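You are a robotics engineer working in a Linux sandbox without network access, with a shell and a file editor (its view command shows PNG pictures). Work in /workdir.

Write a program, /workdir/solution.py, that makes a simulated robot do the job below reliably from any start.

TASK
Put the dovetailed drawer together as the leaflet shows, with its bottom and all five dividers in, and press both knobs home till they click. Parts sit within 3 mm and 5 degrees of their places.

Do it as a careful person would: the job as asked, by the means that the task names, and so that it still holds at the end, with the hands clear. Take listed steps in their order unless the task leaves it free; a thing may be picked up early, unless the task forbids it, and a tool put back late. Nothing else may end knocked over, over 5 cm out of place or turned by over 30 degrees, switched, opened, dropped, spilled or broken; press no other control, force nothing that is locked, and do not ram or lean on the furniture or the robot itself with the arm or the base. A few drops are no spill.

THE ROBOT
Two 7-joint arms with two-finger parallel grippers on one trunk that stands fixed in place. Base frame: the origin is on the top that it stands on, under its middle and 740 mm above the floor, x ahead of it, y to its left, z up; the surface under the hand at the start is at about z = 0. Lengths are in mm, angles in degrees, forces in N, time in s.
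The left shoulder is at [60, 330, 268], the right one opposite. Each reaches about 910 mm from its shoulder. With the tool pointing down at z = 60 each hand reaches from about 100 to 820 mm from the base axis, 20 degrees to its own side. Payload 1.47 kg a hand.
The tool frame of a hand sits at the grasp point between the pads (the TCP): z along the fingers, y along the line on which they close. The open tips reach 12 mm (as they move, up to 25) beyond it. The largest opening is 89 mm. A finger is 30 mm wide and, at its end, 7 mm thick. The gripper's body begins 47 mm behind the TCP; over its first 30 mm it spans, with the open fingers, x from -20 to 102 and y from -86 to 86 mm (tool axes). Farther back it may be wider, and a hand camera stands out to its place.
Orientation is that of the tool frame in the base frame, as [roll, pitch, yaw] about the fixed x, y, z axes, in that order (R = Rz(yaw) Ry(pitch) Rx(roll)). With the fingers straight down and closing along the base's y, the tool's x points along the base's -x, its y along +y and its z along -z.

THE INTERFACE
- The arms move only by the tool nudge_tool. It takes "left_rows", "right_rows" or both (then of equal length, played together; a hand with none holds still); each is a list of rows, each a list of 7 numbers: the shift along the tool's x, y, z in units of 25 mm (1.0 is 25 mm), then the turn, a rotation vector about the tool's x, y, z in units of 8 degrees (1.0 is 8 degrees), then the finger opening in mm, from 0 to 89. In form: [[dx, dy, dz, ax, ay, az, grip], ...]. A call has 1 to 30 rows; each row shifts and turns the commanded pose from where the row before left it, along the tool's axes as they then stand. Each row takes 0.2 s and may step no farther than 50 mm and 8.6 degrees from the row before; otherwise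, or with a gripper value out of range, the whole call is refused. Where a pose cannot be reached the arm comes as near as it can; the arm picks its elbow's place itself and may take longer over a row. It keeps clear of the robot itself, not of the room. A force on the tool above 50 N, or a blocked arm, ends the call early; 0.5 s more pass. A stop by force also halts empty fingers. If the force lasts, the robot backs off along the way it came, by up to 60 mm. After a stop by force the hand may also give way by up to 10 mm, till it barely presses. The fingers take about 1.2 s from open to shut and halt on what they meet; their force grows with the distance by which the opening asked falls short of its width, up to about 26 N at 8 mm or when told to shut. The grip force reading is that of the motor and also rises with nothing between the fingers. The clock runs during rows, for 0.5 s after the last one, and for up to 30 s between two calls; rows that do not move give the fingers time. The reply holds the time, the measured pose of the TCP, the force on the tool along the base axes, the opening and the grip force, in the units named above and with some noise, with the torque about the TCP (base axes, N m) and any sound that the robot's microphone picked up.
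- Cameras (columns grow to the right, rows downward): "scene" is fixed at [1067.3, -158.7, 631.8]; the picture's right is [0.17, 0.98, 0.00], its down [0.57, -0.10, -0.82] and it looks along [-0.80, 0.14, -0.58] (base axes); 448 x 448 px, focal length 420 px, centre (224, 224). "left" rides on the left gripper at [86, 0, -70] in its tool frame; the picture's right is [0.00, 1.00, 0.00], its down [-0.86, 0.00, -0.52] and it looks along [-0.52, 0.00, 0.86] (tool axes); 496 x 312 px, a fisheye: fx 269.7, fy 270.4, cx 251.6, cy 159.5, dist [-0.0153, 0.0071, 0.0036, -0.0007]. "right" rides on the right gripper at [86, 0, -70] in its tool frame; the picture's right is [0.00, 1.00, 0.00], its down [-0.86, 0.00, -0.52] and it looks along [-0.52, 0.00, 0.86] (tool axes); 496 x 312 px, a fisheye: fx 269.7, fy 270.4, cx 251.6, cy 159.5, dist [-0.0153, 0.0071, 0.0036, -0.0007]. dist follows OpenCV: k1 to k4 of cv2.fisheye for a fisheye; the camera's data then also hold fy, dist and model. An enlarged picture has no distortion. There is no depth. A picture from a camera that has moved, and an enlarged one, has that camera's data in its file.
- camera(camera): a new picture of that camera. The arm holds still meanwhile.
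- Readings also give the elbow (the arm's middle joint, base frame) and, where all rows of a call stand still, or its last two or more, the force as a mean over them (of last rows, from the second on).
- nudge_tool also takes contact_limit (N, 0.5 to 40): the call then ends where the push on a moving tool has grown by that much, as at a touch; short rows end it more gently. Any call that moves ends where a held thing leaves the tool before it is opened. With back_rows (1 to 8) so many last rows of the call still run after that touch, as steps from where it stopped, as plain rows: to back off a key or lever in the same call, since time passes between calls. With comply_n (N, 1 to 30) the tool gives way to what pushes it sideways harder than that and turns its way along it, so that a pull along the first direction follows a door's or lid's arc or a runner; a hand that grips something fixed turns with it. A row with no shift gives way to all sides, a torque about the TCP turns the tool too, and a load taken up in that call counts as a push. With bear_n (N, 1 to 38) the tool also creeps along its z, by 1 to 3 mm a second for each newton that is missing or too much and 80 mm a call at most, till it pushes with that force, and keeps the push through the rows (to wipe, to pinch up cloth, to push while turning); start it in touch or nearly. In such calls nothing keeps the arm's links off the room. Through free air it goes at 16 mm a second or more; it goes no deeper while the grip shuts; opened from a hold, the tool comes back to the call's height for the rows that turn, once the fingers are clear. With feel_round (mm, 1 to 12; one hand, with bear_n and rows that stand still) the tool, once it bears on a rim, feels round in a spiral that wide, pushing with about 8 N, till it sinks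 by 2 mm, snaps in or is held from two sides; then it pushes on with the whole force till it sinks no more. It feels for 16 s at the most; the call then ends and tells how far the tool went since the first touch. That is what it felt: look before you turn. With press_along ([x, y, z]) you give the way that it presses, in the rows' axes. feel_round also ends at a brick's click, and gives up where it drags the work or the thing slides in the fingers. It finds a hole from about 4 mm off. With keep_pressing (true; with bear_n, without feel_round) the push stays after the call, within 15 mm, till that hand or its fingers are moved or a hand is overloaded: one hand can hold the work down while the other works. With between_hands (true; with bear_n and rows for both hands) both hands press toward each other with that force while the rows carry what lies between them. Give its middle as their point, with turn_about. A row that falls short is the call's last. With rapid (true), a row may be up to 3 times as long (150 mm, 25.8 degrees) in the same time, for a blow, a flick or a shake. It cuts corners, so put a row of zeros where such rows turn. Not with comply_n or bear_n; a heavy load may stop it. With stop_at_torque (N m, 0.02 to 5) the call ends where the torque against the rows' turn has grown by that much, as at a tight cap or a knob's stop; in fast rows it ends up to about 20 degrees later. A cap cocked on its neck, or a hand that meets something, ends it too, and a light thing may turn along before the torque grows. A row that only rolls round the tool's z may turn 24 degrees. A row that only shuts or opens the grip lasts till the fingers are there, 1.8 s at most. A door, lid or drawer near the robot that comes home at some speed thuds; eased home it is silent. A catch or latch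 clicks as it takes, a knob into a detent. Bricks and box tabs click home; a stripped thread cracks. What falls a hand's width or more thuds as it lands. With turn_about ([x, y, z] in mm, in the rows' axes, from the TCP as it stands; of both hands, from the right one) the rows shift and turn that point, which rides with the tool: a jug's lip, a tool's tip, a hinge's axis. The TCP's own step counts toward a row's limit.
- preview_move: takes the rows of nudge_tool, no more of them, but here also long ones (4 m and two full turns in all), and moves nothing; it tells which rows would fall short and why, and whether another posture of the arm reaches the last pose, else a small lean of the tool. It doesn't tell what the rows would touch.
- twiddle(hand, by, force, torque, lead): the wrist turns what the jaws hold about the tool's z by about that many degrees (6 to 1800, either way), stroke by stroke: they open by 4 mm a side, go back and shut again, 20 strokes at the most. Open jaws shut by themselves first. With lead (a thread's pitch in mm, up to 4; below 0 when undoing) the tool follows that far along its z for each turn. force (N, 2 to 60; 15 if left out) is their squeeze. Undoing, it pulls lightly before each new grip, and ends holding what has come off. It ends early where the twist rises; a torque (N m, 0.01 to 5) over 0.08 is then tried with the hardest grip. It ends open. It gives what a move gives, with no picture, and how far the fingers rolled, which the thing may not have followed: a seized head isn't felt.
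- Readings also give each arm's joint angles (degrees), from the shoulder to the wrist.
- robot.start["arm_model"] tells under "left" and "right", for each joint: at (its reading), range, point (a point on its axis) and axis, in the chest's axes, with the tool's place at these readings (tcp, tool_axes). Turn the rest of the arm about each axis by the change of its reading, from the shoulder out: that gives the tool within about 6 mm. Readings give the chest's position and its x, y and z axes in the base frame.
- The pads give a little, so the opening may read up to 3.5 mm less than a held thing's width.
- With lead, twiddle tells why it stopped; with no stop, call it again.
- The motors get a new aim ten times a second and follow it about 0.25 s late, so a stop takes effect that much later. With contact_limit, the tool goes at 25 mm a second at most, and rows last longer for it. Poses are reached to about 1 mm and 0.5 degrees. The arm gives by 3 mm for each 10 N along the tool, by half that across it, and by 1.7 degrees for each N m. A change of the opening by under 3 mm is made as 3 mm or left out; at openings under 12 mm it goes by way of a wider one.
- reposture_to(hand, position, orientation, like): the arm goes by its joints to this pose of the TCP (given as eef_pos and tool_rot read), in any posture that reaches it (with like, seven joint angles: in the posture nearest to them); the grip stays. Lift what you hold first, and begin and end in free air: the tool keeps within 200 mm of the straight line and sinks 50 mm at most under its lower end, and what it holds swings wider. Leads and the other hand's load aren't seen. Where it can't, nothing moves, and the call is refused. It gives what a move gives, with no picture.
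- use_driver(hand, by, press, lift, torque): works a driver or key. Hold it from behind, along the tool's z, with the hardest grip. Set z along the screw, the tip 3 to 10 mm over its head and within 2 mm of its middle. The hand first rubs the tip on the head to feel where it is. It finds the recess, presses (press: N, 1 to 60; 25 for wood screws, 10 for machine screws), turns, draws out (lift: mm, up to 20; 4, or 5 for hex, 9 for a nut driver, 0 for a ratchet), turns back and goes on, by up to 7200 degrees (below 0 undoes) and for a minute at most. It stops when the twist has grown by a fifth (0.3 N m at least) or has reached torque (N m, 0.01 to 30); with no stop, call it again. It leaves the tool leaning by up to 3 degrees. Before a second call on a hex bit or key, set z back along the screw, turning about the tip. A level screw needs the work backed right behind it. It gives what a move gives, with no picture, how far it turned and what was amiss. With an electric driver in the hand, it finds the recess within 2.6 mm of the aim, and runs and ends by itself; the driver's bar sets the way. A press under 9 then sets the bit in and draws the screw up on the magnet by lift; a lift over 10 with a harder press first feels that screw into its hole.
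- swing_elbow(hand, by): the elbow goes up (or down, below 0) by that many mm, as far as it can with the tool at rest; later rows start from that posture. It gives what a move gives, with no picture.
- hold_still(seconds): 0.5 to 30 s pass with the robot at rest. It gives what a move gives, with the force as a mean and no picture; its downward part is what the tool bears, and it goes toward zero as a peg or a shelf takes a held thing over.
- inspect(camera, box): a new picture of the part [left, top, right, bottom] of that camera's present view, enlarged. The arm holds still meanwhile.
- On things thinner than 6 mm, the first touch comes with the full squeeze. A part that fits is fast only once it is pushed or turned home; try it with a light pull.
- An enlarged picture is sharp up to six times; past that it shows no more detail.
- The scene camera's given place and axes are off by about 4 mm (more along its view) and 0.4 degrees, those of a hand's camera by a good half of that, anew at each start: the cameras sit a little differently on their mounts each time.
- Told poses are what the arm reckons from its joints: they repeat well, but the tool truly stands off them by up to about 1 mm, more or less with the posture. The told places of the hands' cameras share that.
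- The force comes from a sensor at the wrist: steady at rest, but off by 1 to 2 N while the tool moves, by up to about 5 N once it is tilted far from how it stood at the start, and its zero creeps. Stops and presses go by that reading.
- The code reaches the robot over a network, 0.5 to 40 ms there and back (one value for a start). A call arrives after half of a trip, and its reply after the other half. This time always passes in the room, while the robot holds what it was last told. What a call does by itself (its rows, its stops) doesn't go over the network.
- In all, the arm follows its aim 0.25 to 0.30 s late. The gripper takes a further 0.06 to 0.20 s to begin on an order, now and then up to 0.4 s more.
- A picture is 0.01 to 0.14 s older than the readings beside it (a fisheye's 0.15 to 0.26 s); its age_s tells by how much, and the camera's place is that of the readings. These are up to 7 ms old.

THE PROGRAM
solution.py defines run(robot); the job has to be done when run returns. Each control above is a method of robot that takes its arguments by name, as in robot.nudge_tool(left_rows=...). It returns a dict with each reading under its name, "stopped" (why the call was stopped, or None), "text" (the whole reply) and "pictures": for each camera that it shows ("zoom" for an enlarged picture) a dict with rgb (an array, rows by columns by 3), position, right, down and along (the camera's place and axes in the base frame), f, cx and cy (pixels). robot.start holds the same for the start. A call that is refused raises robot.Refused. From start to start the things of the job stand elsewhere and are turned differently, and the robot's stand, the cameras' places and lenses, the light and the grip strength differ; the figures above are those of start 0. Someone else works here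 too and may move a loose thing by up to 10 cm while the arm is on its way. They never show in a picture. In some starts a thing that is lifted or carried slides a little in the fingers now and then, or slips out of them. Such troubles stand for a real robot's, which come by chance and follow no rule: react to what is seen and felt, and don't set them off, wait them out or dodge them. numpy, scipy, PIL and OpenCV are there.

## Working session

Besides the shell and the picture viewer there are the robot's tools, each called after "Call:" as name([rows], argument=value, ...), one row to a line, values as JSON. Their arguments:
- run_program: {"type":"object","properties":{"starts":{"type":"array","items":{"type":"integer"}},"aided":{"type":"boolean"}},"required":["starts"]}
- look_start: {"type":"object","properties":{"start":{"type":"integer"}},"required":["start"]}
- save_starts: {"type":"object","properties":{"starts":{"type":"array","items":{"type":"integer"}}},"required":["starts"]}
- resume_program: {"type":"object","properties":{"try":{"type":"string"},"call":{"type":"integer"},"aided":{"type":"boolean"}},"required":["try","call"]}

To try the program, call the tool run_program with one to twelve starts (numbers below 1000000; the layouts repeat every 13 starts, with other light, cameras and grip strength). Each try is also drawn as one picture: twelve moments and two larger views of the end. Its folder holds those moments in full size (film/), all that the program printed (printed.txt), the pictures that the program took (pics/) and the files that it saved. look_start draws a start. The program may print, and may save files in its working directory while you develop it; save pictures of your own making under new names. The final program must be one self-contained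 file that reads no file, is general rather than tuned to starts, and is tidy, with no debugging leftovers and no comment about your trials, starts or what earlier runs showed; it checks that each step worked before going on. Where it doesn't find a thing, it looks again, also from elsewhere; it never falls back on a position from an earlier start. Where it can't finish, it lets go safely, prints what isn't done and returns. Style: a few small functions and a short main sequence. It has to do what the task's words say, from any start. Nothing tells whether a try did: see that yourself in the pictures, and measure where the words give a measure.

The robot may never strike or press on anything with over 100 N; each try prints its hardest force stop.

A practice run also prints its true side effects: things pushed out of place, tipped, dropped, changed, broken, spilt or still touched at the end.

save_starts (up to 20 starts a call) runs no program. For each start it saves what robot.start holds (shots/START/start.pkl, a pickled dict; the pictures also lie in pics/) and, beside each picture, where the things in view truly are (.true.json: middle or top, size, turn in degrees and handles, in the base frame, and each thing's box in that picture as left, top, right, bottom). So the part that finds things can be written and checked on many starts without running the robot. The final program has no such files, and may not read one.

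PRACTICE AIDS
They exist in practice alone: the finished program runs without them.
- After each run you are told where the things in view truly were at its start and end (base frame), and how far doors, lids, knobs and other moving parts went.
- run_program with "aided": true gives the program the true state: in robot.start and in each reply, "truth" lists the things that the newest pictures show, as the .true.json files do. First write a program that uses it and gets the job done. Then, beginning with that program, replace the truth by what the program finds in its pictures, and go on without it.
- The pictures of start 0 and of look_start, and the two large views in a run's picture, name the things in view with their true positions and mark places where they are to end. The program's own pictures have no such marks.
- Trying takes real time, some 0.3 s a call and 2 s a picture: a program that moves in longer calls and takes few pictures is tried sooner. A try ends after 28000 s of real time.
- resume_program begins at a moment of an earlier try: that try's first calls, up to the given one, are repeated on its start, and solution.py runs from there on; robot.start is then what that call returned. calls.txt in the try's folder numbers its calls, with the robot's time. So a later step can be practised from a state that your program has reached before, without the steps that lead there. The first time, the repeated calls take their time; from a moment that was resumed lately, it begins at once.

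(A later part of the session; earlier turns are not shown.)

View /workdir/pics/m.png

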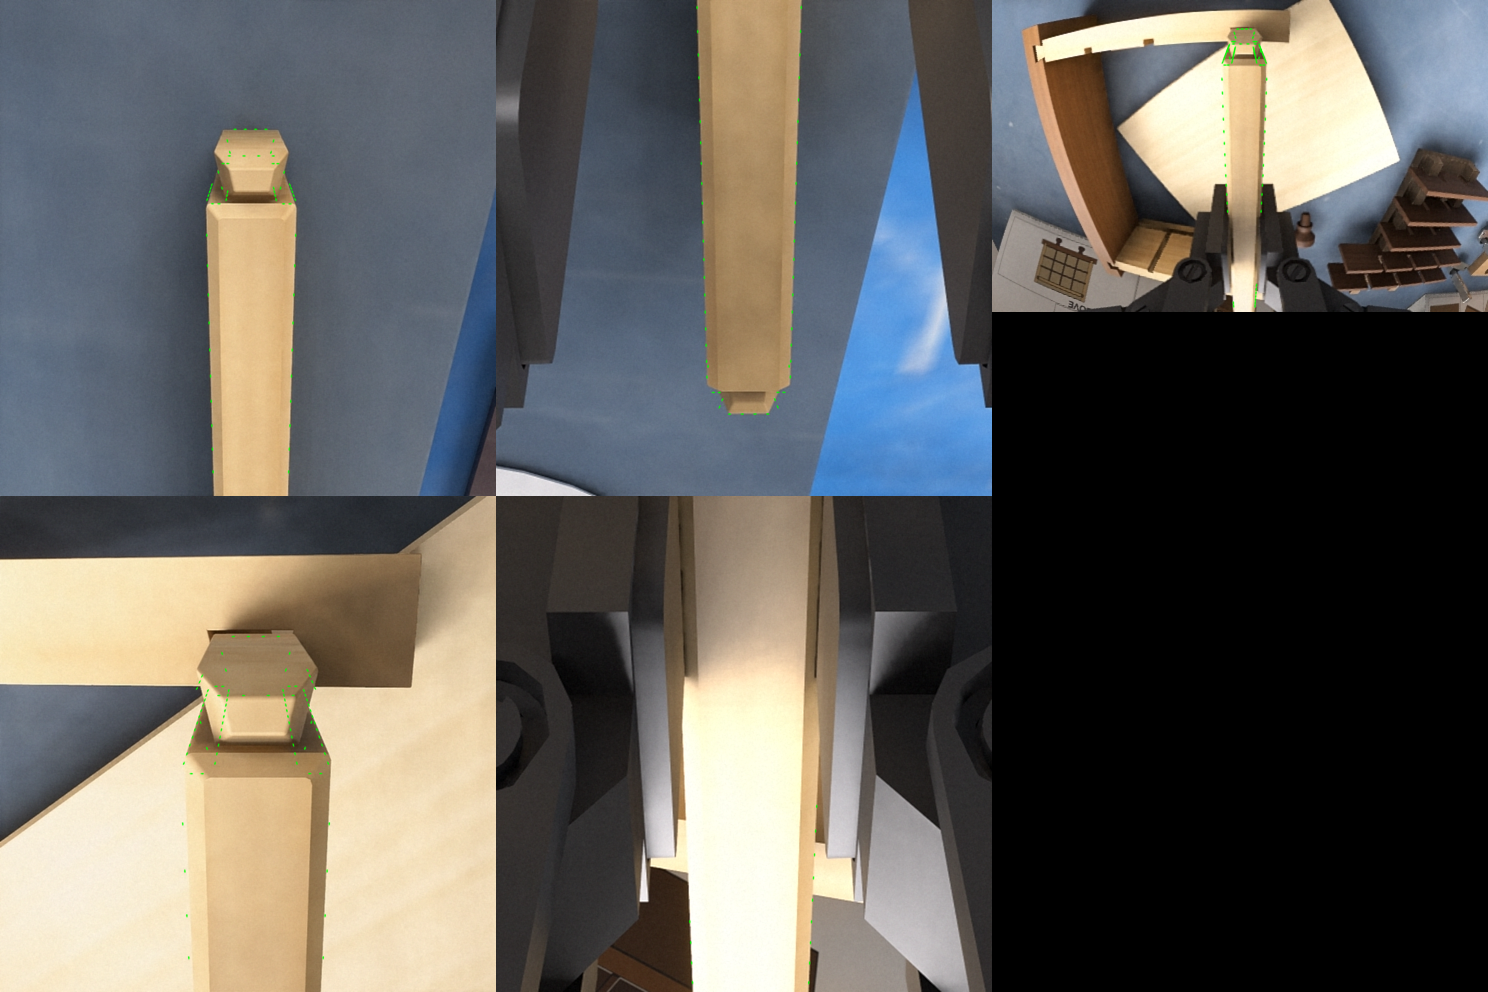

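```bash
cd /workdir && ls && wc -l src/*.py dev/* && cat src/a_geom.py src/b_parts.py src/c_vision.py
```

```text
build.py
dev
mont.py
pics
runs
shots
show.py
solution.py
src
start0
    51 src/a_geom.py
   122 src/b_parts.py
   180 src/c_vision.py
    60 src/d_chain.py
   182 src/e_arm.py
    53 src/f_ground.py
    73 src/g_cell.py
    92 src/h_find.py
   171 src/i_job.py
   304 src/j_skills.py
    22 dev/dbg.py
    18 dev/e1.py
    34 dev/e2.py
    47 dev/e3.py
    46 dev/e4.py
    49 dev/e5.py
    61 dev/e6.py
    55 dev/e7.py
    58 dev/e8.py
    20 dev/fake.py
    13 dev/h1.py
    90 dev/kin.py
    28 dev/kin0.py
     3 dev/lg.sh
    64 dev/lib0.py
     3 dev/load.py
    26 dev/rf.py
    37 dev/smoke.py
    15 dev/sv.py
    31 dev/t1.py
    12 dev/t2.py
    11 dev/t3.py
    11 dev/t4.py
    24 dev/t5.py
    29 dev/t6.py
    64 dev/trace.py
    11 dev/truth.py
    17 dev/v1.py
    26 dev/v2.py
    27 dev/v3.py
    15 dev/v4.py
    23 dev/v5.py
    11 dev/v6.py
    18 dev/x1.py
    12 dev/x2.py
  2319 total
import cv2
import numpy as np
from scipy import ndimage
from scipy.spatial.transform import Rotation

inv = np.linalg.inv
norm = np.linalg.norm


class Trouble(Exception):
    """A step did not work."""


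# ---------------------------------------------------------------- poses (4 x 4, mm and degrees)

def pose(x=0.0, y=0.0, z=0.0, rx=0.0, ry=0.0, rz=0.0):
    T = np.eye(4)
    T[:3, :3] = Rotation.from_euler("xyz", [rx, ry, rz], degrees=True).as_matrix()
    T[:3, 3] = x, y, z
    return T


def apply(T, points):
    return np.asarray(points, float) @ T[:3, :3].T + T[:3, 3]


def turn_of(R):
    return Rotation.from_matrix(R).as_rotvec()


def yaw_of(T):
    return np.degrees(np.arctan2(T[1, 0], T[0, 0]))


def gap(A, B):
    """Distance and angle between two poses."""
    return norm(A[:3, 3] - B[:3, 3]), np.degrees(norm(turn_of(A[:3, :3].T @ B[:3, :3])))


def between(A, B, step, turn):
    """Poses from A (left out) to B, no farther apart than step and turn."""
    distance, angle = gap(A, B)
    n, spin = max(1, int(np.ceil(max(distance / step, angle / turn)))), turn_of(A[:3, :3].T @ B[:3, :3])
    poses = np.linspace(A, B, n + 1)
    poses[:, :3, :3] = A[:3, :3] @ Rotation.from_rotvec(np.linspace(0 * spin, spin, n + 1)).as_matrix()
    return list(poses[1:])


DOWN = pose(ry=180)  # the tool pointing down, its camera looking along x


# ---------------------------------------------------------------- the parts
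# A board has x along it, y through it and z up, from the middle of its lower edge.

class Body:
    """A rigid thing: edges to see it by, boxes that it fills, and its pose on a parent body."""

    def __init__(self, name, size=None, edges=(), boxes=(), local=None, parent=None):
        self.name, self.size, self.parent = name, size, parent
        self.local = np.eye(4) if local is None else local
        self.pivot = np.eye(4)  # its pose in the axes in which it is likely to shift and turn
        self.boxes = np.reshape(boxes, (-1, 2, 3)).astype(float)
        self.points, self.tangents = np.zeros((0, 3)), np.zeros((0, 3))
        for a, b in np.array(edges, float):
            n = int(max(2, norm(b - a) / (4 if norm(b - a) > 20 else 2)))
            self.points = np.vstack([self.points, a + (np.arange(n)[:, None] + 1) / (n + 1) * (b - a)])
            self.tangents = np.vstack([self.tangents, np.tile((b - a) / norm(b - a), (n, 1))])

    def world(self, fixed=()):
        T = fixed[self] if self in fixed else self.local
        return T if self.parent is None else self.parent.world(fixed) @ T

    def attach(self, parent):
        """Ride on another body from now on, without moving."""
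        self.local = self.world() if parent is None else inv(parent.world()) @ self.world()
        self.parent = parent

    def rides(self, other):
        return self is other or self.parent is not None and self.parent.rides(other)

    def outline(self, eye):
        return self.points, self.tangents


class Knob(Body):
    """A turned knob: x along its axis toward the peg, from the middle of the head's band."""

    PROFILE = np.array([(-7.5, 4), (-6.3, 8.5), (-3.6, 12.4), (3.4, 12.4), (9.6, 7.1), (12, 7), (15.2, 8.4), (17.5, 8.4),
                        (17.5, 4.85), (27.5, 4.85), (29.5, 3.6)])

    LYING = pose(z=12.9, ry=15.5)

    def __init__(self):
        super().__init__("knob", (59, 25, 25), boxes=[((-5, -8, -8), (4, 8, 8)), ((4, -3, -3), (29, 3, 3))])
        self.pivot = self.LYING
        self.points = np.repeat([(-4.0, 0, 0), (12, 0, 0), (27, 0, 0)], 7, axis=0)

    def outline(self, eye):
        """The silhouette as it appears from the eye."""
        a, b = self.PROFILE[:-1], self.PROFILE[1:]
        along, radius = np.vstack([a + s * (b - a) for s in (0.2, 0.5, 0.8)]).T
        dx, dr = np.tile(b - a, (3, 1)).T
        lean = (radius * dx + dr * (eye[0] - along)) / (np.hypot(*eye[1:]) * dx + 1e-9)
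        seen = abs(lean) < 0.9
        angle = np.arctan2(eye[2], eye[1]) + np.outer([1, -1], np.arccos(lean[seen]))
        ring = lambda x, r: np.stack(np.broadcast_arrays(x[seen], r[seen] * np.cos(angle), r[seen] * np.sin(angle)), -1)
        return ring(along, radius).reshape(-1, 3), ring(dx, dr).reshape(-1, 3) / np.tile(np.hypot(dx, dr)[seen], 2)[:, None]


def loop(points):
    return list(zip(points, points[1:] + points[:1]))


def prism(outline, low, high):
    """The edges of an outline in (x, y) that is drawn up from low to high."""
    return (loop([(x, y, low) for x, y in outline]) + loop([(x, y, high) for x, y in outline])
            + [((x, y, low), (x, y, high)) for x, y in outline])


def notch(middle, face, mouth, root, depth):
    """A cut into a face, going toward +x."""
    floor = face - np.sign(face) * depth
    return [(middle - mouth / 2, face), (middle - root / 2, floor), (middle + root / 2, floor), (middle + mouth / 2, face)]


def make_front():
    sockets = notch(-SIDE_X, 9, 8, 11.8, 8.2) + notch(SIDE_X, 9, 8, 11.8, 8.2)
    holes = [edge for x in (-HOLE_X, HOLE_X) for edge in
             loop([(x + 5.2 * np.cos(a), -9, HOLE_Z + 5.2 * np.sin(a)) for a in np.arange(8) * np.pi / 4])]
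    return Body("front", (232, 18, 62), prism([(-116, 9)] + sockets + [(116, 9), (116, -9), (-116, -9)], 0, 62) + holes,
                [((-116, -9, 0), (116, 9, 62))])


def make_side(name, inner):
    """The tail points to -x; inner is the sign of y on the face with the slots and the groove."""
    y, root = 7 * inner, inner
    cuts = sum((notch(s - SIDE_Y, y, 5.6, 5.6, 3.3) for s in LONG_Y), []) + notch(BACK_Y - SIDE_Y, y, 7.5, 10.3, 6.2)
    tail = [(-68, -3.8 * inner), (-76, -5.75 * inner), (-76, 5.75 * inner), (-68, 3.8 * inner)]
    outline = [(-68, y)] + cuts + [(76, y), (76, -y), (-68, -y)] + tail
    groove = [(76, y, 7.1), (76, root, 7.1), (76, root, 12.8), (76, y, 12.8), (-68, y, 12.8), (-68, y, 7.1)]
    return Body(name, (152, 14, 62), prism(outline, 0, 62) + loop(groove), [((-68, -7, 0), (76, 7, 62)), ((-76, -4.5, 0), (-68, 4.5, 62))])


def make_back():
    end = [(90.8, 6), (90.8, 3.4), (96.5, 4.7), (96.5, -4.7), (90.8, -3.4), (90.8, -6)]
    return Body("back", (193, 12, 50), prism(end + [(-x, -y) for x, y in end], 0, 50), [((-91, -6, 0), (91, 6, 50))])


def make_sheet(name, length, height, slots=(), slot_z=0):
    """A 5 mm board, with 20 mm slots that open at slot_z."""
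    x = length / 2
    edges = prism([(-x, 2.5), (x, 2.5), (x, -2.5), (-x, -2.5)], 0, height)
    for wall in [s + d for s in slots for d in (-2.85, 2.85)]:
        edges += loop([(wall, -2.5, slot_z), (wall, 2.5, slot_z), (wall, 2.5, 20), (wall, -2.5, 20)])[:2]
        edges += [((wall, -2.5, slot_z), (wall, -2.5, 20))]
    return Body(name, (length, 5, height), edges, [((-x, -2.5, 0), (x, 2.5, height))])


def make_rack():
    """The rack, with y toward its far end, and the sheets that stand in it: the bottom, then the dividers."""
    rack = Body("rack", (92, 216, 26), boxes=[((-46, -108, 0), (46, 108, 26))])
    sheets = [make_sheet("bottom", 193, 143)] + [make_sheet("long divider", 188, 40, SHORT_X, 40) for _ in LONG_Y]
    sheets += [make_sheet("short divider", 117, 40, np.subtract(LONG_Y, np.mean(LONG_Y)), 0) for _ in SHORT_X]
    for k, sheet in enumerate(sheets):
        sheet.parent, sheet.local = rack, pose(0, 90 - 36 * k, 12)
    return rack, sheets


# The drawer has x along its front, y to the rear and z up, from the foot of the front's inner face.
SIDE_X, SIDE_Y, BACK_Y, HOLE_X, HOLE_Z = 98, 68, 124, 48, 35
LONG_Y, SHORT_X = (39.3, 78.7), (-45.5, 0, 45.5)


# ---------------------------------------------------------------- seeing

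def camera_pose(picture):
    T = pose(*picture["position"])
    T[:3, :3] = Rotation.from_matrix(np.transpose([picture[k] for k in ("right", "down", "along")])).as_matrix()
    return T


class View:
    """A picture, with the camera that took it and the poses that the hands had."""

    def __init__(self, picture, camera, hands):
        self.picture, self.camera, self.hands = picture, camera, hands
        r, g, b = np.log(cv2.GaussianBlur(picture["rgb"].astype(np.float32), (0, 0), 0.7) + 25).transpose(2, 0, 1)
        self.tones = np.dstack([(r + 2 * g + b) / 4, 1.3 * (r - b)])

    def prepare(self, bodies, balls):
        """Make a wide view fit for searching: note the table's colour and mask the robot's own body."""
        r, _, b = np.log(cv2.GaussianBlur(self.picture["rgb"].astype(np.float32), (0, 0), 0.8) + 8).transpose(2, 0, 1)
        self.redness, own = r - b, self.covered(bodies, 3).astype(np.uint8)
        for centre, radius in balls:
            seen = apply(self.frame(), centre)
            if seen[2] > radius:
                size = self.picture["f"] * np.arcsin(radius / norm(seen))
                cv2.circle(own, self.project([centre])[0].astype(int).tolist(), int(size), 1, -1)
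        self.own = own > 0
        counts, edges = np.histogram(self.redness[~self.own], 50, (-0.55, -0.05))
        self.camera.table_tones.append(edges[np.argmax(ndimage.gaussian_filter1d(counts, 3, mode="constant"))])
        return self

    def warmth(self):
        """How much redder than the table top each pixel is; NaN where the robot itself is in the way."""
        return np.where(self.own, np.nan, self.redness - np.median(self.camera.table_tones))

    def covered(self, bodies, margin):
        """The pixels that the boxes of these bodies cover, grown by a margin (mm)."""
        mask, corners = np.zeros(self.tones.shape[:2], np.uint8), np.indices((2, 2, 2)).reshape(3, -1).T
        for body in bodies:
            for low, high in body.boxes + np.array([[-margin], [margin]]):
                long = np.arange(3) == np.argmax(high - low)
                for k in range(6):
                    piece = low + np.where(long, (corners + k) / 6, corners) * (high - low)
                    if apply(self.frame(body), piece)[:, 2].min() > 5:
                        cv2.fillConvexPoly(mask, cv2.convexHull(np.rint(self.project(piece, body)).astype(np.int32)), 1)
        return mask > 0

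    def frame(self, body=None):
        """From the body's axes, or the base's, to the camera's."""
        T = inv(self.camera.world(self.hands))
        return T if body is None else T @ body.world(self.hands)

    def project(self, points, body=None):
        p, (x, y, z) = self.picture, apply(self.frame(body), points).T
        if p.get("model") == "fisheye":
            radius = np.hypot(x, y) + 1e-9
            angle = np.arctan2(radius, z)
            scale = angle * np.polyval([*p["dist"][::-1], 1], np.minimum(angle, 1.3) ** 2) / radius
        else:
            scale = 1 / np.maximum(z, 1e-3)
        return np.stack([p["f"] * x * scale + p["cx"] - 0.5, p.get("fy", p["f"]) * y * scale + p["cy"] - 0.5], -1)

    def inside(self, pixels, margin=2):
        return ((pixels > margin) & (pixels < np.array(self.tones.shape[1::-1]) - 1 - margin)).all(-1)

    def hidden(self, points, bodies):
        """Which points (base frame) lie behind a box of these bodies."""
        eye, behind = self.camera.world(self.hands)[:3, 3], np.zeros(len(points), bool)
        for body in bodies:
            T = inv(body.world(self.hands))
            start = apply(T, eye)
            ray = apply(T, points) - start + 1e-9
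            for low, high in body.boxes:
                t = (np.array([low + 0.3, high - 0.3])[:, None] - start) / ray
                behind |= np.maximum(t.min(0).max(1), 0) < np.minimum(t.max(0).min(1), 1)
        return behind


def sample(image, pixels, border=cv2.BORDER_REPLICATE):
    return cv2.remap(image, pixels.astype(np.float32), None, cv2.INTER_LINEAR, borderMode=border)


class Trace:
    """The visible edge points of one body in one view, and the contrast found across each of them."""

    OFFSETS = np.linspace(-1, 1, 61)

    def __init__(self, view, body, bodies, reach):
        self.view, self.body = view, body
        eye = inv(view.frame(body))[:3, 3]
        points, tangents = body.outline(eye)
        pixels = view.project(points, body)
        along = view.project(points + tangents, body) - pixels
        per_mm = view.picture["f"] / norm(points - eye, axis=1)
        keep = view.inside(pixels, 4) & (norm(along, axis=1) > 0.15 * per_mm)
        keep[keep] = ~view.hidden(apply(body.world(view.hands), points[keep]), bodies)
        self.points, self.pixels, self.per_mm = points[keep], pixels[keep], per_mm[keep]
        self.along = along[keep] / norm(along[keep], axis=1)[:, None]
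        self.across = self.along[:, ::-1] * (1, -1)
        self.span = np.maximum(reach * self.per_mm, 2.5)

    def contrast(self):
        line = self.pixels[:, None] + (self.span[:, None] * self.OFFSETS)[..., None] * self.across[:, None]
        step = (np.maximum(self.span / 30, 0.7)[:, None] * self.across)[:, None]
        change = sum(sample(self.view.tones, line + side + step) - sample(self.view.tones, line + side - step)
                     for side in (self.along[:, None], -self.along[:, None]))
        return norm(change, axis=2) * self.view.inside(line)

    def shift(self):
        """How far the points now lie from where they were traced, in spans."""
        return ((self.view.project(self.points, self.body) - self.pixels) * self.across).sum(1) / self.span


def vote(contrast, slopes, start):
    """The step of the unknowns that lays the most points on edges, by a random search."""
    moving = slopes.any(1)
    if not moving.any():
        return 0
    rng, rows, slopes = np.random.default_rng(0), np.arange(moving.sum()), slopes[moving]
    worth = np.pad(contrast[moving] / (contrast[moving] + 0.25), ((0, 0), (1, 1)))
    best = np.zeros(len(start))
    for spread in (1.5, 1, 1, 0.3):
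        shape = (700, len(start))
        steps = best + rng.normal(size=shape) * spread * 0.1 ** rng.integers(0, 3, shape)
        steps[0] = best
        cells = np.clip(np.rint(steps @ slopes.T * 30).astype(int) + 31, 0, 62)
        best = steps[np.argmax(worth[rows, cells].mean(1) - 0.004 * ((steps + start) ** 2).sum(1))]
    return best


def settle(contrast, slopes, start, span, per_mm):
    """The step of the unknowns that best lays the points on the nearest strong edges."""
    peak = np.argmax(contrast[:, 1:-1] * (contrast[:, 1:-1] >= np.maximum(contrast[:, 2:], contrast[:, :-2]))
                     * np.exp(-Trace.OFFSETS[1:-1] ** 2 * 1.5), 1) + 1
    strength, found = contrast[np.arange(len(peak)), peak], Trace.OFFSETS[peak] * span
    slopes, step = slopes * span[:, None], np.zeros(len(start))
    noise = np.hypot(0.5, 0.15 * per_mm)
    for width in (4, 2, 1.5, 1.5):
        weight = strength ** 2 / (strength ** 2 + 0.02) / (1 + ((found - slopes @ step) / noise / width) ** 2) ** 2
        pull = slopes.T * weight / noise ** 2 / 4
        step = np.linalg.solve(pull @ slopes + np.eye(len(start)), pull @ found - start)
    return step, (strength > 0.1) & (abs(found - slopes @ step) < 2 * noise)


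def fit(views, bodies, free, search=0, shown=None):
    """Shift the free bodies till the edges of the shown ones lie on the pictures' edges.

    free gives for each body how unsure its six coordinates are; search is how far (mm) to look first.
    Returns for each shown body the share of its visible edges that was found.
    """
    shown = shown or [b for b in bodies if any(b.rides(f) for f in free) and len(b.points)]
    origin = {b: b.local for b in free}
    unsure = np.array(list(free.values()), float)

    def place(x):
        moves = unsure.copy()
        moves[unsure > 0] *= x
        for body, move in zip(free, moves):
            body.local = origin[body] @ inv(body.pivot) @ pose(*move) @ body.pivot

    x = np.zeros((unsure > 0).sum())
    for reach in ([search, search, search / 3] if search else []) + [2, 1.2, 0.8]:
        traces = [t for t in (Trace(v, b, bodies, reach) for v in views for b in shown) if len(t.points)]
        if not traces:
            return {b: 0 for b in shown}
        contrast, slopes = np.vstack([t.contrast() for t in traces]), []
        for nudge in 0.05 * np.eye(len(x)):
            place(x + nudge)
            slopes.append(np.hstack([t.shift() for t in traces]) / 0.05)
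        if reach > 2:
            for mine in (np.nonzero(unsure)[0] == k for k in range(len(free))):
                x[mine] += vote(contrast, np.transpose(slopes)[:, mine], x[mine])
        else:
            step, found = settle(contrast, np.transpose(slopes), x, np.hstack([t.span for t in traces]),
                                 np.hstack([t.per_mm for t in traces]))
            x = x + step
        place(x)
    owner = np.hstack([[shown.index(t.body)] * len(t.points) for t in traces])
    return {b: found[owner == i].sum() / max((owner == i).sum(), 20) for i, b in enumerate(shown)}
```

```bash
cd /workdir && cat src/d_chain.py src/e_arm.py src/f_ground.py src/g_cell.py
```

```text
# ---------------------------------------------------------------- the arms

class Chain:
    """Kinematics of one arm; angles in degrees, any number of postures at once."""

    def __init__(self, model, chest):
        self.range = np.array(model["range"])
        self.zero = np.array(model["at"])
        self.axis = np.array(model["axis"]) / norm(model["axis"], axis=1)[:, None]
        self.point = np.array(model["point"]) + chest
        self.tool = pose(*(model["tcp"] + chest))
        self.tool[:3, :3] = Rotation.from_matrix(np.transpose(model["tool_axes"])).as_matrix()
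        M = self.links(np.zeros((1, 7)))[0]
        self.axis = np.einsum("jab,jb->ja", M[:7, :3, :3], self.axis)
        self.point = np.einsum("jab,jb->ja", M[:7, :3, :3], self.point) + M[:7, :3, 3]
        self.tool, self.zero = M[7], np.zeros(7)

    def links(self, q):
        """How each of the seven links has moved from the zero posture, then the tool's pose."""
        a = np.radians(q - self.zero)[..., None, None]
        K = np.cross(np.eye(3), self.axis[:, None, :])
        S = np.tile(np.eye(4), (len(q), 8, 1, 1))
        S[:, :7, :3, :3] += np.sin(a) * K + (1 - np.cos(a)) * (K @ K)
        S[:, :7, :3, 3] = self.point - np.einsum("njab,jb->nja", S[:, :7, :3, :3], self.point)
        S[:, 7] = self.tool
        for j in range(1, 8):
            S[:, j] = S[:, j - 1] @ S[:, j]
        return S

    def solve(self, T, q, steps=40):
        """Postures near q that put the tool at T, and which of them do."""
        for _ in range(steps):
            M = self.links(q)
            tcp = M[:, 7]
            miss = np.hstack([(T[..., :3, 3] - tcp[:, :3, 3]) / 300,
                              turn_of(T[..., :3, :3] @ tcp[:, :3, :3].transpose(0, 2, 1))])
            size = norm(miss, axis=1)
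            axis = np.einsum("njab,jb->nja", M[:, :7, :3, :3], self.axis)
            point = np.einsum("njab,jb->nja", M[:, :7, :3, :3], self.point) + M[:, :7, :3, 3]
            J = np.concatenate([np.cross(axis, tcp[:, None, :3, 3] - point) / 300, axis], axis=2)
            ease = np.radians(np.clip(q, self.range[:, 0] + 12, self.range[:, 1] - 12) - q) * 0.3
            want = miss * np.minimum(1, 0.4 / (size + 1e-9))[:, None] - np.einsum("nja,nj->na", J, ease)
            gain = np.linalg.solve(J.transpose(0, 2, 1) @ J + 2e-4 * np.eye(6), want[..., None])
            q = np.clip(q + np.degrees((J @ gain)[..., 0] + ease), *self.range.T)
        return q, size < 2e-3

    def seeds(self, T):
        """A spread of elbow-up postures that face T."""
        d = T[:3, 3] - 200 * T[:3, 2] - self.point[0]
        facing = np.degrees(np.arctan2(d[1], d[0])) * self.axis[0, 2]
        return np.array([[facing - swing, -20, swing, 130, roll, 70, wrist] for swing in (-90, -40, 0, 40, 90)
                         for roll in (-70, 0, 70) for wrist in (-120, 0, 120)], float)

    def strain(self, q):
        """How awkward postures are: near a stop, wrist straight, or elbow swung far out."""
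        margin = np.minimum(q - self.range[:, 0], self.range[:, 1] - q)
        return ((np.maximum(0, 1 - margin / 20) ** 2).sum(1) * 4 + np.maximum(0, 1 - abs(q[:, 5]) / 25) ** 2 * 2
                + (q[:, 2] / 90) ** 2 + (q[:, 4] / 150) ** 2 + (np.maximum(0, abs(q[:, 1]) - 50) / 40) ** 2)


def hand_shape(opening):
    """Balls (x, y, z, radius) and boxes that cover a hand, in its tool frame."""
    y, tip = opening / 2, np.interp(opening, (25, 40, 60, 89), (25, 24.1, 20.8, 12.4))
    balls = [(0, 0, -70, 24), (86, 0, -70, 24), (55, 0, -95, 24), (-55, 0, -110, 24)]
    boxes = [((-22, -52, -150), (22, 52, -47))]
    for s in (-1, 1):
        balls += [(x, s * (y + out), tip - z, r) for x in (-10, 0, 10) for out, z, r in ((3.5, 4, 4), (6, 16, 7), (6, 29, 7))]
        balls += [(0, s * (y + 13), tip - 45, 14), (0, s * (y + 26), tip - 70, 18), (0, s * 30, -70, 24), (0, s * 15, -105, 42)]
        boxes += [np.sort([(-17, s * (y - 1.5), tip + 2), (17, s * (y + 10), tip - 42)], 0),
                  np.sort([(-12, s * y, tip - 4), (12, s * (y + 17), -50)], 0)]
    return np.array(balls), np.array(boxes)


def spacing(a, b):
    """All distances between two stacks of point sets."""
    return np.sqrt(abs((a ** 2).sum(2)[:, :, None] - 2 * a @ b.transpose(0, 2, 1) + (b ** 2).sum(2)[:, None]))


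class Arm:
    """One arm with its hand and camera: its readings, its moves and what they would run into."""

    def __init__(self, cell, name):
        start = cell.robot.start
        self.cell, self.name, self.hand = cell, name, Body(name)
        self.held, self.busy, self.home, self.halt, self.heard = None, False, None, None, ""
        self.chain = Chain(start["arm_model"][name], np.array(start["chest position"]))
        self.read(start)
        self.aim, self.grip = self.hand.local, min(89, self.opening)
        self.mount = inv(self.hand.local) @ camera_pose(start["pictures"][name])
        self.camera = Body("camera", local=self.mount, parent=self.hand)
        self.camera.table_tones = []
        _, shoulder, upper, elbow, _, wrist, flange = self.chain.point
        aside, bend = np.array([0, 1.0, 0]), flange - (0, 0, 97)
        tubes = [(0, shoulder * (1, 1, 0.2), shoulder, 62, 4), (1, shoulder + 60 * aside, shoulder + (0, 30, 70), 58, 2),
                 (1, shoulder + (0, 0, 140), upper, 58, 3), (2, upper, elbow, 62, 2), (3, elbow, wrist, 55, 6),
                 (3, elbow + 75 * aside, elbow + (-50, 50, 70), 52, 2), (4, wrist, wrist + 40 * aside, 48, 2),
                 (5, bend, flange, 50, 3)]
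        self.link = np.array([link for link, _, _, _, n in tubes for _ in range(n)])
        self.tubes = np.array([(*p, r) for _, a, b, r, n in tubes for p in np.linspace(a, b, n)])

    def read(self, reply):
        get = lambda key: np.array(reply[f"{self.name}_{key}"])
        self.hand.local = pose(*get("eef_pos"), *get("tool_rot"))
        self.q, self.force, self.opening = get("joint angles"), get("ft_force"), float(get("opening"))
        self.hand.boxes = hand_shape(self.opening)[1]

    @property
    def other(self):
        return next(arm for arm in self.cell.arms if arm is not self)

    def balls(self, q, opening, load=None):
        """Centres and radii of balls that cover the arm in each posture, with the part that it carries."""
        hand = hand_shape(opening)[0]
        if load is not None:
            hand = np.vstack([hand, np.insert(apply(load.local, load.points[::7]), 3, 3, axis=1)])
        balls = np.vstack([self.tubes, hand])
        M = self.chain.links(q)[:, np.r_[self.link, [7] * len(hand)]]
        return np.einsum("nbij,bj->nbi", M[..., :3, :3], balls[:, :3]) + M[..., :3, 3], balls[:, 3]

    def clash(self, q, opening, load=None, bodies=None, other_q=None, margin=0):
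        """How deeply each posture runs into things; 0 where it is clear."""
        centres, radii = self.balls(q, opening, load)
        base, base_radii, centres, radii = centres[:, :6], radii[:6], centres[:, 6:], radii[6:] + margin
        room = np.full(centres.shape[:2], 1e3)
        for body in self.cell.bodies if bodies is None else bodies:
            if body.rides(self.hand) or body is self.other.hand:
                continue
            local = apply(inv(body.world()), centres)
            for low, high in body.boxes:
                out = np.maximum(low - local, local - high)
                room = np.minimum(room, norm(np.maximum(out, 0), axis=2) + np.minimum(out.max(2), 0))
        theirs, sizes = self.other.balls(np.array([self.other.q if other_q is None else other_q]), self.other.opening)
        room = np.minimum(room, (spacing(centres, theirs) - sizes - 10).min(2))
        far = len(self.tubes) - 9
        room[:, far:] = np.minimum(room[:, far:], (spacing(centres[:, far:], base) - base_radii).min(2))
        return (np.maximum(radii - room, 0) ** 2).sum(1) / 25 + self.cell.ground.risk(centres, radii)

    def plan(self, poses, opening, **scene):
        """The cost and the postures of the best way to lead the tool through these poses."""
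        q, ok = self.chain.solve(poses[0], np.vstack([self.chain.seeds(poses[0]), self.q]))
        if not ok.any():
            return 1e4, None
        q, path, cost = q[ok], [], 0
        steps = [poses[0]] + [T for A, B in zip(poses, poses[1:]) for T in between(A, B, 50, 15)]
        for T in steps:
            q, ok = self.chain.solve(T, q, 6)
            cost = np.maximum(cost, 1e4 * ~ok + self.chain.strain(q) + self.clash(q, opening, **scene))
            path.append(q)
        best = np.argmin(cost + abs(q - self.q).max(1) / 400)
        return cost[best], np.array(path)[:, best]

    def route(self, goal, attempt):
        """Postures to pass through, straight in the joints, to come to the goal clear of everything."""
        def cost(ways):
            along = np.linspace(0, 1, 12)[:, None]
            q = (ways[:, :-1, None] * (1 - along) + ways[:, 1:, None] * along).reshape(-1, 7)
            clash = self.clash(q, self.opening, self.held, margin=12).reshape(len(ways), -1)
            excess = np.maximum(clash - np.linspace(clash[:, 0], clash[:, -1], clash.shape[1]).T, 0).max(1)
            strain = self.chain.strain(q).reshape(len(ways), -1).mean(1)
            return excess + strain + norm(np.diff(ways, axis=1), axis=2).sum(1) / 150, excess

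        way, rng = np.linspace(self.q, goal, 4), np.random.default_rng(attempt)
        way[1:3] += rng.normal(size=7) * 6 * attempt
        for spread in (15, 30, 20, 50, 10, 30, 10, 20):
            if cost(way[None])[1][0] < 2:
                break
            ways = np.tile(way, (40, 1, 1))
            ways[1:, 1:3] += (rng.normal(size=(39, 1, 7)) + rng.normal(size=(39, 2, 7)) / 2) * spread * rng.random((39, 1, 1))
            ways = np.clip(ways, *self.chain.range.T)
            way = ways[np.argmin(cost(ways)[0])]
        return way[[0, -1]] if np.allclose(way, np.linspace(self.q, goal, 4)) else way

    def swing(self, goal):
        """Go by the joints to a posture; where the robot refuses a leg, try another route in shorter legs."""
        for attempt in range(5):
            way, leg = self.route(goal, attempt), 30 if attempt else 70
            if all(self.take_posture(q) for a, b in zip(way, way[1:])
                   for q in np.linspace(a, b, int(abs(b - a).max() // leg) + 2)[1:]):
                return
        raise Trouble(f"the {self.name} arm is refused its way")

    def take_posture(self, q):
        T = self.chain.links(q[None])[0, 7]
        angles = Rotation.from_matrix(T[:3, :3]).as_euler("xyz", degrees=True)
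        try:
            reply = self.cell.call("reposture_to", hand=self.name, position=T[:3, 3].tolist(),
                                   orientation=angles.tolist(), like=q.tolist())
        except self.cell.robot.Refused:
            return False
        self.aim = self.hand.local if reply["stopped"] else T
        if reply["stopped"]:
            raise Trouble(f"the {self.name} arm was stopped: {reply['stopped']}")
        return True

    def move(self, *poses, step=30, turn=6, grip=None, wait=0, **options):
        """Lead the tool straight through these poses. Returns False if a touch ended the move."""
        self.grip = self.grip if grip is None else grip
        path = [self.aim] + [T for A, B in zip((self.aim, *poses), poses) for T in between(A, B, step, turn)]
        path += path[-1:] * wait
        shifts = [inv(A) @ B for A, B in zip(path, path[1:])]
        rows = [[*(S[:3, 3] / 25).tolist(), *(np.degrees(turn_of(S[:3, :3])) / 8).tolist(), self.grip] for S in shifts]
        for first in range(0, len(rows), 30):
            reply = self.cell.call("nudge_tool", **{f"{self.name}_rows": rows[first:first + 30]}, **options)
            self.aim, self.heard = path[min(first + 30, len(rows))], self.heard + reply["text"]
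            if reply["stopped"] or gap(self.aim, self.hand.local)[0] > 12:
                self.aim, self.halt = self.hand.local, reply["stopped"] or "it fell short"
                return False
        return True

    def steer(self, T, point=(0, 0, 0), along=(0, 0, 1)):
        """Go to a pose, till a point of the tool is on the line through its place. Returns the offset of the aim."""
        offset = np.zeros(3)
        for _ in range(6):
            self.move(pose(*offset) @ T, step=15, turn=3)
            miss = apply(T, point) - apply(self.hand.local, point)
            if norm(np.cross(miss, along)) < 0.4:
                break
            offset = np.clip(offset + 0.7 * miss, -1.5, 1.5)
        return self.aim @ inv(T)

    def look(self, *spots):
        """Views from the hand's camera: the whole picture, and an enlarged one for each (point, width)."""
        def view(picture):
            hands = {self.hand: camera_pose(picture) @ inv(self.mount), self.other.hand: self.other.hand.local}
            return View(picture, self.camera, hands)

        self.cell.call("hold_still", seconds=0.5)
        views = [view(self.cell.robot.camera(camera=self.name)["pictures"][self.name])]
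        whole, frame = views[0], np.array(views[0].tones.shape[1::-1])
        for point, width in spots:
            half = np.clip(width / 2 * whole.picture["f"] / norm(apply(whole.frame(), point)), 40, frame[1] / 2)
            middle = np.clip(whole.project([point])[0], half, frame - half)
            box = [*(middle - half).tolist(), *(middle + half).tolist()]
            views.append(view(self.cell.robot.inspect(camera=self.name, box=box)["pictures"]["zoom"]))
        return views

    def scan(self):
        """A wide view to search in."""
        balls = [ball for arm in self.cell.arms for ball in zip(arm.balls(arm.q[None], 0)[0][0], arm.tubes[:, 3] - 5)]
        return self.look()[0].prepare([self.cell.stand, self.hand, self.other.hand], balls)


# ---------------------------------------------------------------- the table and what stands on it

class Ground:
    """How high things may stand over each spot: a place is empty if the table or the floor shows through it."""

    CELL, TALL = 10, 280
    CORNER = np.array([-300, -800, 0])
    SPOTS = np.stack(np.meshgrid(np.arange(-300, 900, 10), np.arange(-800, 800, 10), 0, indexing="ij"), -1)[:, :, 0]

    def __init__(self, room, views=(), known=()):
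        self.height = np.full(self.SPOTS.shape[:2], float(self.TALL))
        top, floor = np.zeros((2, *self.height.shape))
        beside = self.under(known, 18)
        for view in views:
            warmth, behind = view.warmth(), view.covered(known, 7)
            clear, known_clear = (ndimage.binary_opening((warmth < 0.11) | mask, iterations=2) for mask in (False, behind))
            for z in (0, 15, 30, 45, 60, 80, 100, 130, 160, 200, 240):
                empty = self.lookup(view, clear + 0.4 * known_clear, z) > np.where(beside, 0.2, 0.7)
                self.height[empty & (self.height > z)] = z
            top += self.lookup(view, (abs(warmth) < 0.15) | behind, 0)
            floor += self.lookup(view, warmth < -0.28, 0)
        self.table = (top > 0.5) & (floor < 0.5)
        solid = np.arange(0, 420, self.CELL) < self.height[..., None]
        self.field = self.CELL * (ndimage.distance_transform_edt(~solid) - 0.5
                                  - np.minimum(ndimage.distance_transform_edt(solid), 3))
        around = self.SPOTS[ndimage.binary_dilation(ndimage.binary_opening(self.table, iterations=2), iterations=7)]
        outline = cv2.convexHull(((np.vstack([room, around]) - self.CORNER)[:, 1::-1] / self.CELL).astype(np.int32))
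        inside = cv2.fillConvexPoly(np.zeros(top.shape, np.uint8), outline, 1) | (floor > 0.5)
        self.walls = self.CELL * (ndimage.distance_transform_edt(inside) - ndimage.distance_transform_edt(1 - inside))

    def under(self, bodies, margin):
        """The spots that lie under these bodies, or no more than the margin beside them."""
        mask = np.zeros(self.height.shape, bool)
        for body in bodies:
            local = apply(inv(body.world()), self.SPOTS + body.world()[:3, 3] * (0, 0, 1))[..., :2]
            for low, high in body.boxes:
                mask |= ((local > low[:2] - margin) & (local < high[:2] + margin)).all(-1)
        return mask

    def lookup(self, view, image, z):
        pixels = view.project((self.SPOTS + (0, 0, z)).reshape(-1, 3)).reshape(*self.height.shape, 2)
        return sample(image.astype(np.float32), pixels, cv2.BORDER_CONSTANT)

    def at(self, grid, points):
        cells = np.moveaxis((points - self.CORNER) / self.CELL, -1, 0)[:grid.ndim]
        return ndimage.map_coordinates(grid.astype(float, copy=False), cells, order=1, mode="nearest")

    def risk(self, centres, radii):
        """The cost of balls that reach into places not seen to be empty, or to where a wall may be."""
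        room = np.minimum(self.at(self.field, centres), self.at(self.walls, centres))
        return (np.maximum(radii - room, 0) ** 2).sum(-1) / 150


HOPELESS = 300


def looking_down(spot, yaw):
    """The pose of a camera at the spot that looks straight down."""
    return pose(*spot, rz=yaw) @ pose(rx=180, rz=-90)


class Cell:
    """The robot and all that it knows of its table."""

    def __init__(self, robot):
        self.robot = robot
        self.arms = [Arm(self, "left"), Arm(self, "right")]
        self.stand = Body("stand", boxes=[((-70, -44, 0), (80, 44, 130)), ((-22, -22, 0), (22, 22, 900))])
        self.top = Body("table", boxes=[((-2000, -2000, -100), (2000, 2000, -1))])
        self.parts, self.views = [], []
        ring = np.array([(np.cos(a), np.sin(a), 0) for a in np.arange(12) * np.pi / 6])
        self.room = np.vstack([centre + radius * ring for arm in self.arms for centre, radius in
                               ((arm.chain.point[0], 200), (arm.aim[:3, 3], 130), (arm.chain.point[0] + (300, 0, 0), 130))])
        self.ground = Ground(self.room)
        for arm in self.arms:
            arm.home = arm.plan([pose(*(arm.chain.point[0] * (1, 1, 0) + (290, 0, 400))) @ DOWN], 89, other_q=np.zeros(7))[1][0]

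    @property
    def bodies(self):
        return self.parts + [self.stand, self.top] + [arm.hand for arm in self.arms]

    def call(self, tool, **arguments):
        reply = getattr(self.robot, tool)(**arguments)
        for arm in self.arms:
            arm.read(reply)
        return reply

    def rest(self, arm):
        if abs(arm.q - arm.home).max() > 5:
            arm.swing(arm.home)

    def go(self, arm, poses, opening):
        """Swing an arm to the last of these poses, in a posture from which it can go back through them all."""
        if not arm.other.busy:
            self.rest(arm.other)
        cost, path = arm.plan(poses, opening)
        if cost > HOPELESS:
            raise Trouble(f"the {arm.name} arm finds no clear way")
        arm.swing(path[-1])

    def survey(self):
        """Look down on the table from a net of places, going outward as far as the table is seen to go."""
        spots = [np.array([x, y, 450.0]) for x in (130, 330, 530) for y in range(-600, 700, 200)]
        self.views, near = [], np.indices((15, 15, 1)).reshape(3, -1).T * 10 - (70, 70, 0)
        for arm in sorted(self.arms, key=lambda a: a.aim[2, 3]):
            arm.move(pose(z=max(0, 340 - arm.aim[2, 3])) @ arm.aim, grip=89, wait=1)
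            self.views.append(arm.scan())
        self.rest(self.arms[1])
        for arm, side in zip(self.arms, (1, -1)):
            mine = [s for s in spots if s[1] * side >= 0 and norm(s[:2]) > 150]
            while True:
                self.ground = Ground(self.room, self.views, self.parts)
                ready = [s for s in mine if self.ground.at(self.ground.table, s + near).mean() > 0.25]
                if not ready:
                    break
                spot = min(ready, key=lambda s: norm(s - arm.camera.world()[:3, 3]))
                mine = [s for s in mine if s is not spot]
                facing = np.degrees(np.arctan2(*(spot - arm.chain.point[0])[1::-1]))
                plans = [arm.plan([looking_down(spot, facing + yaw) @ inv(arm.mount)], 89) for yaw in (0, 60, -60, 180)]
                cost, path = min(plans, key=lambda plan: plan[0])
                if cost < 12:
                    arm.swing(path[0])
                    self.views.append(arm.scan())
            self.rest(arm)
```

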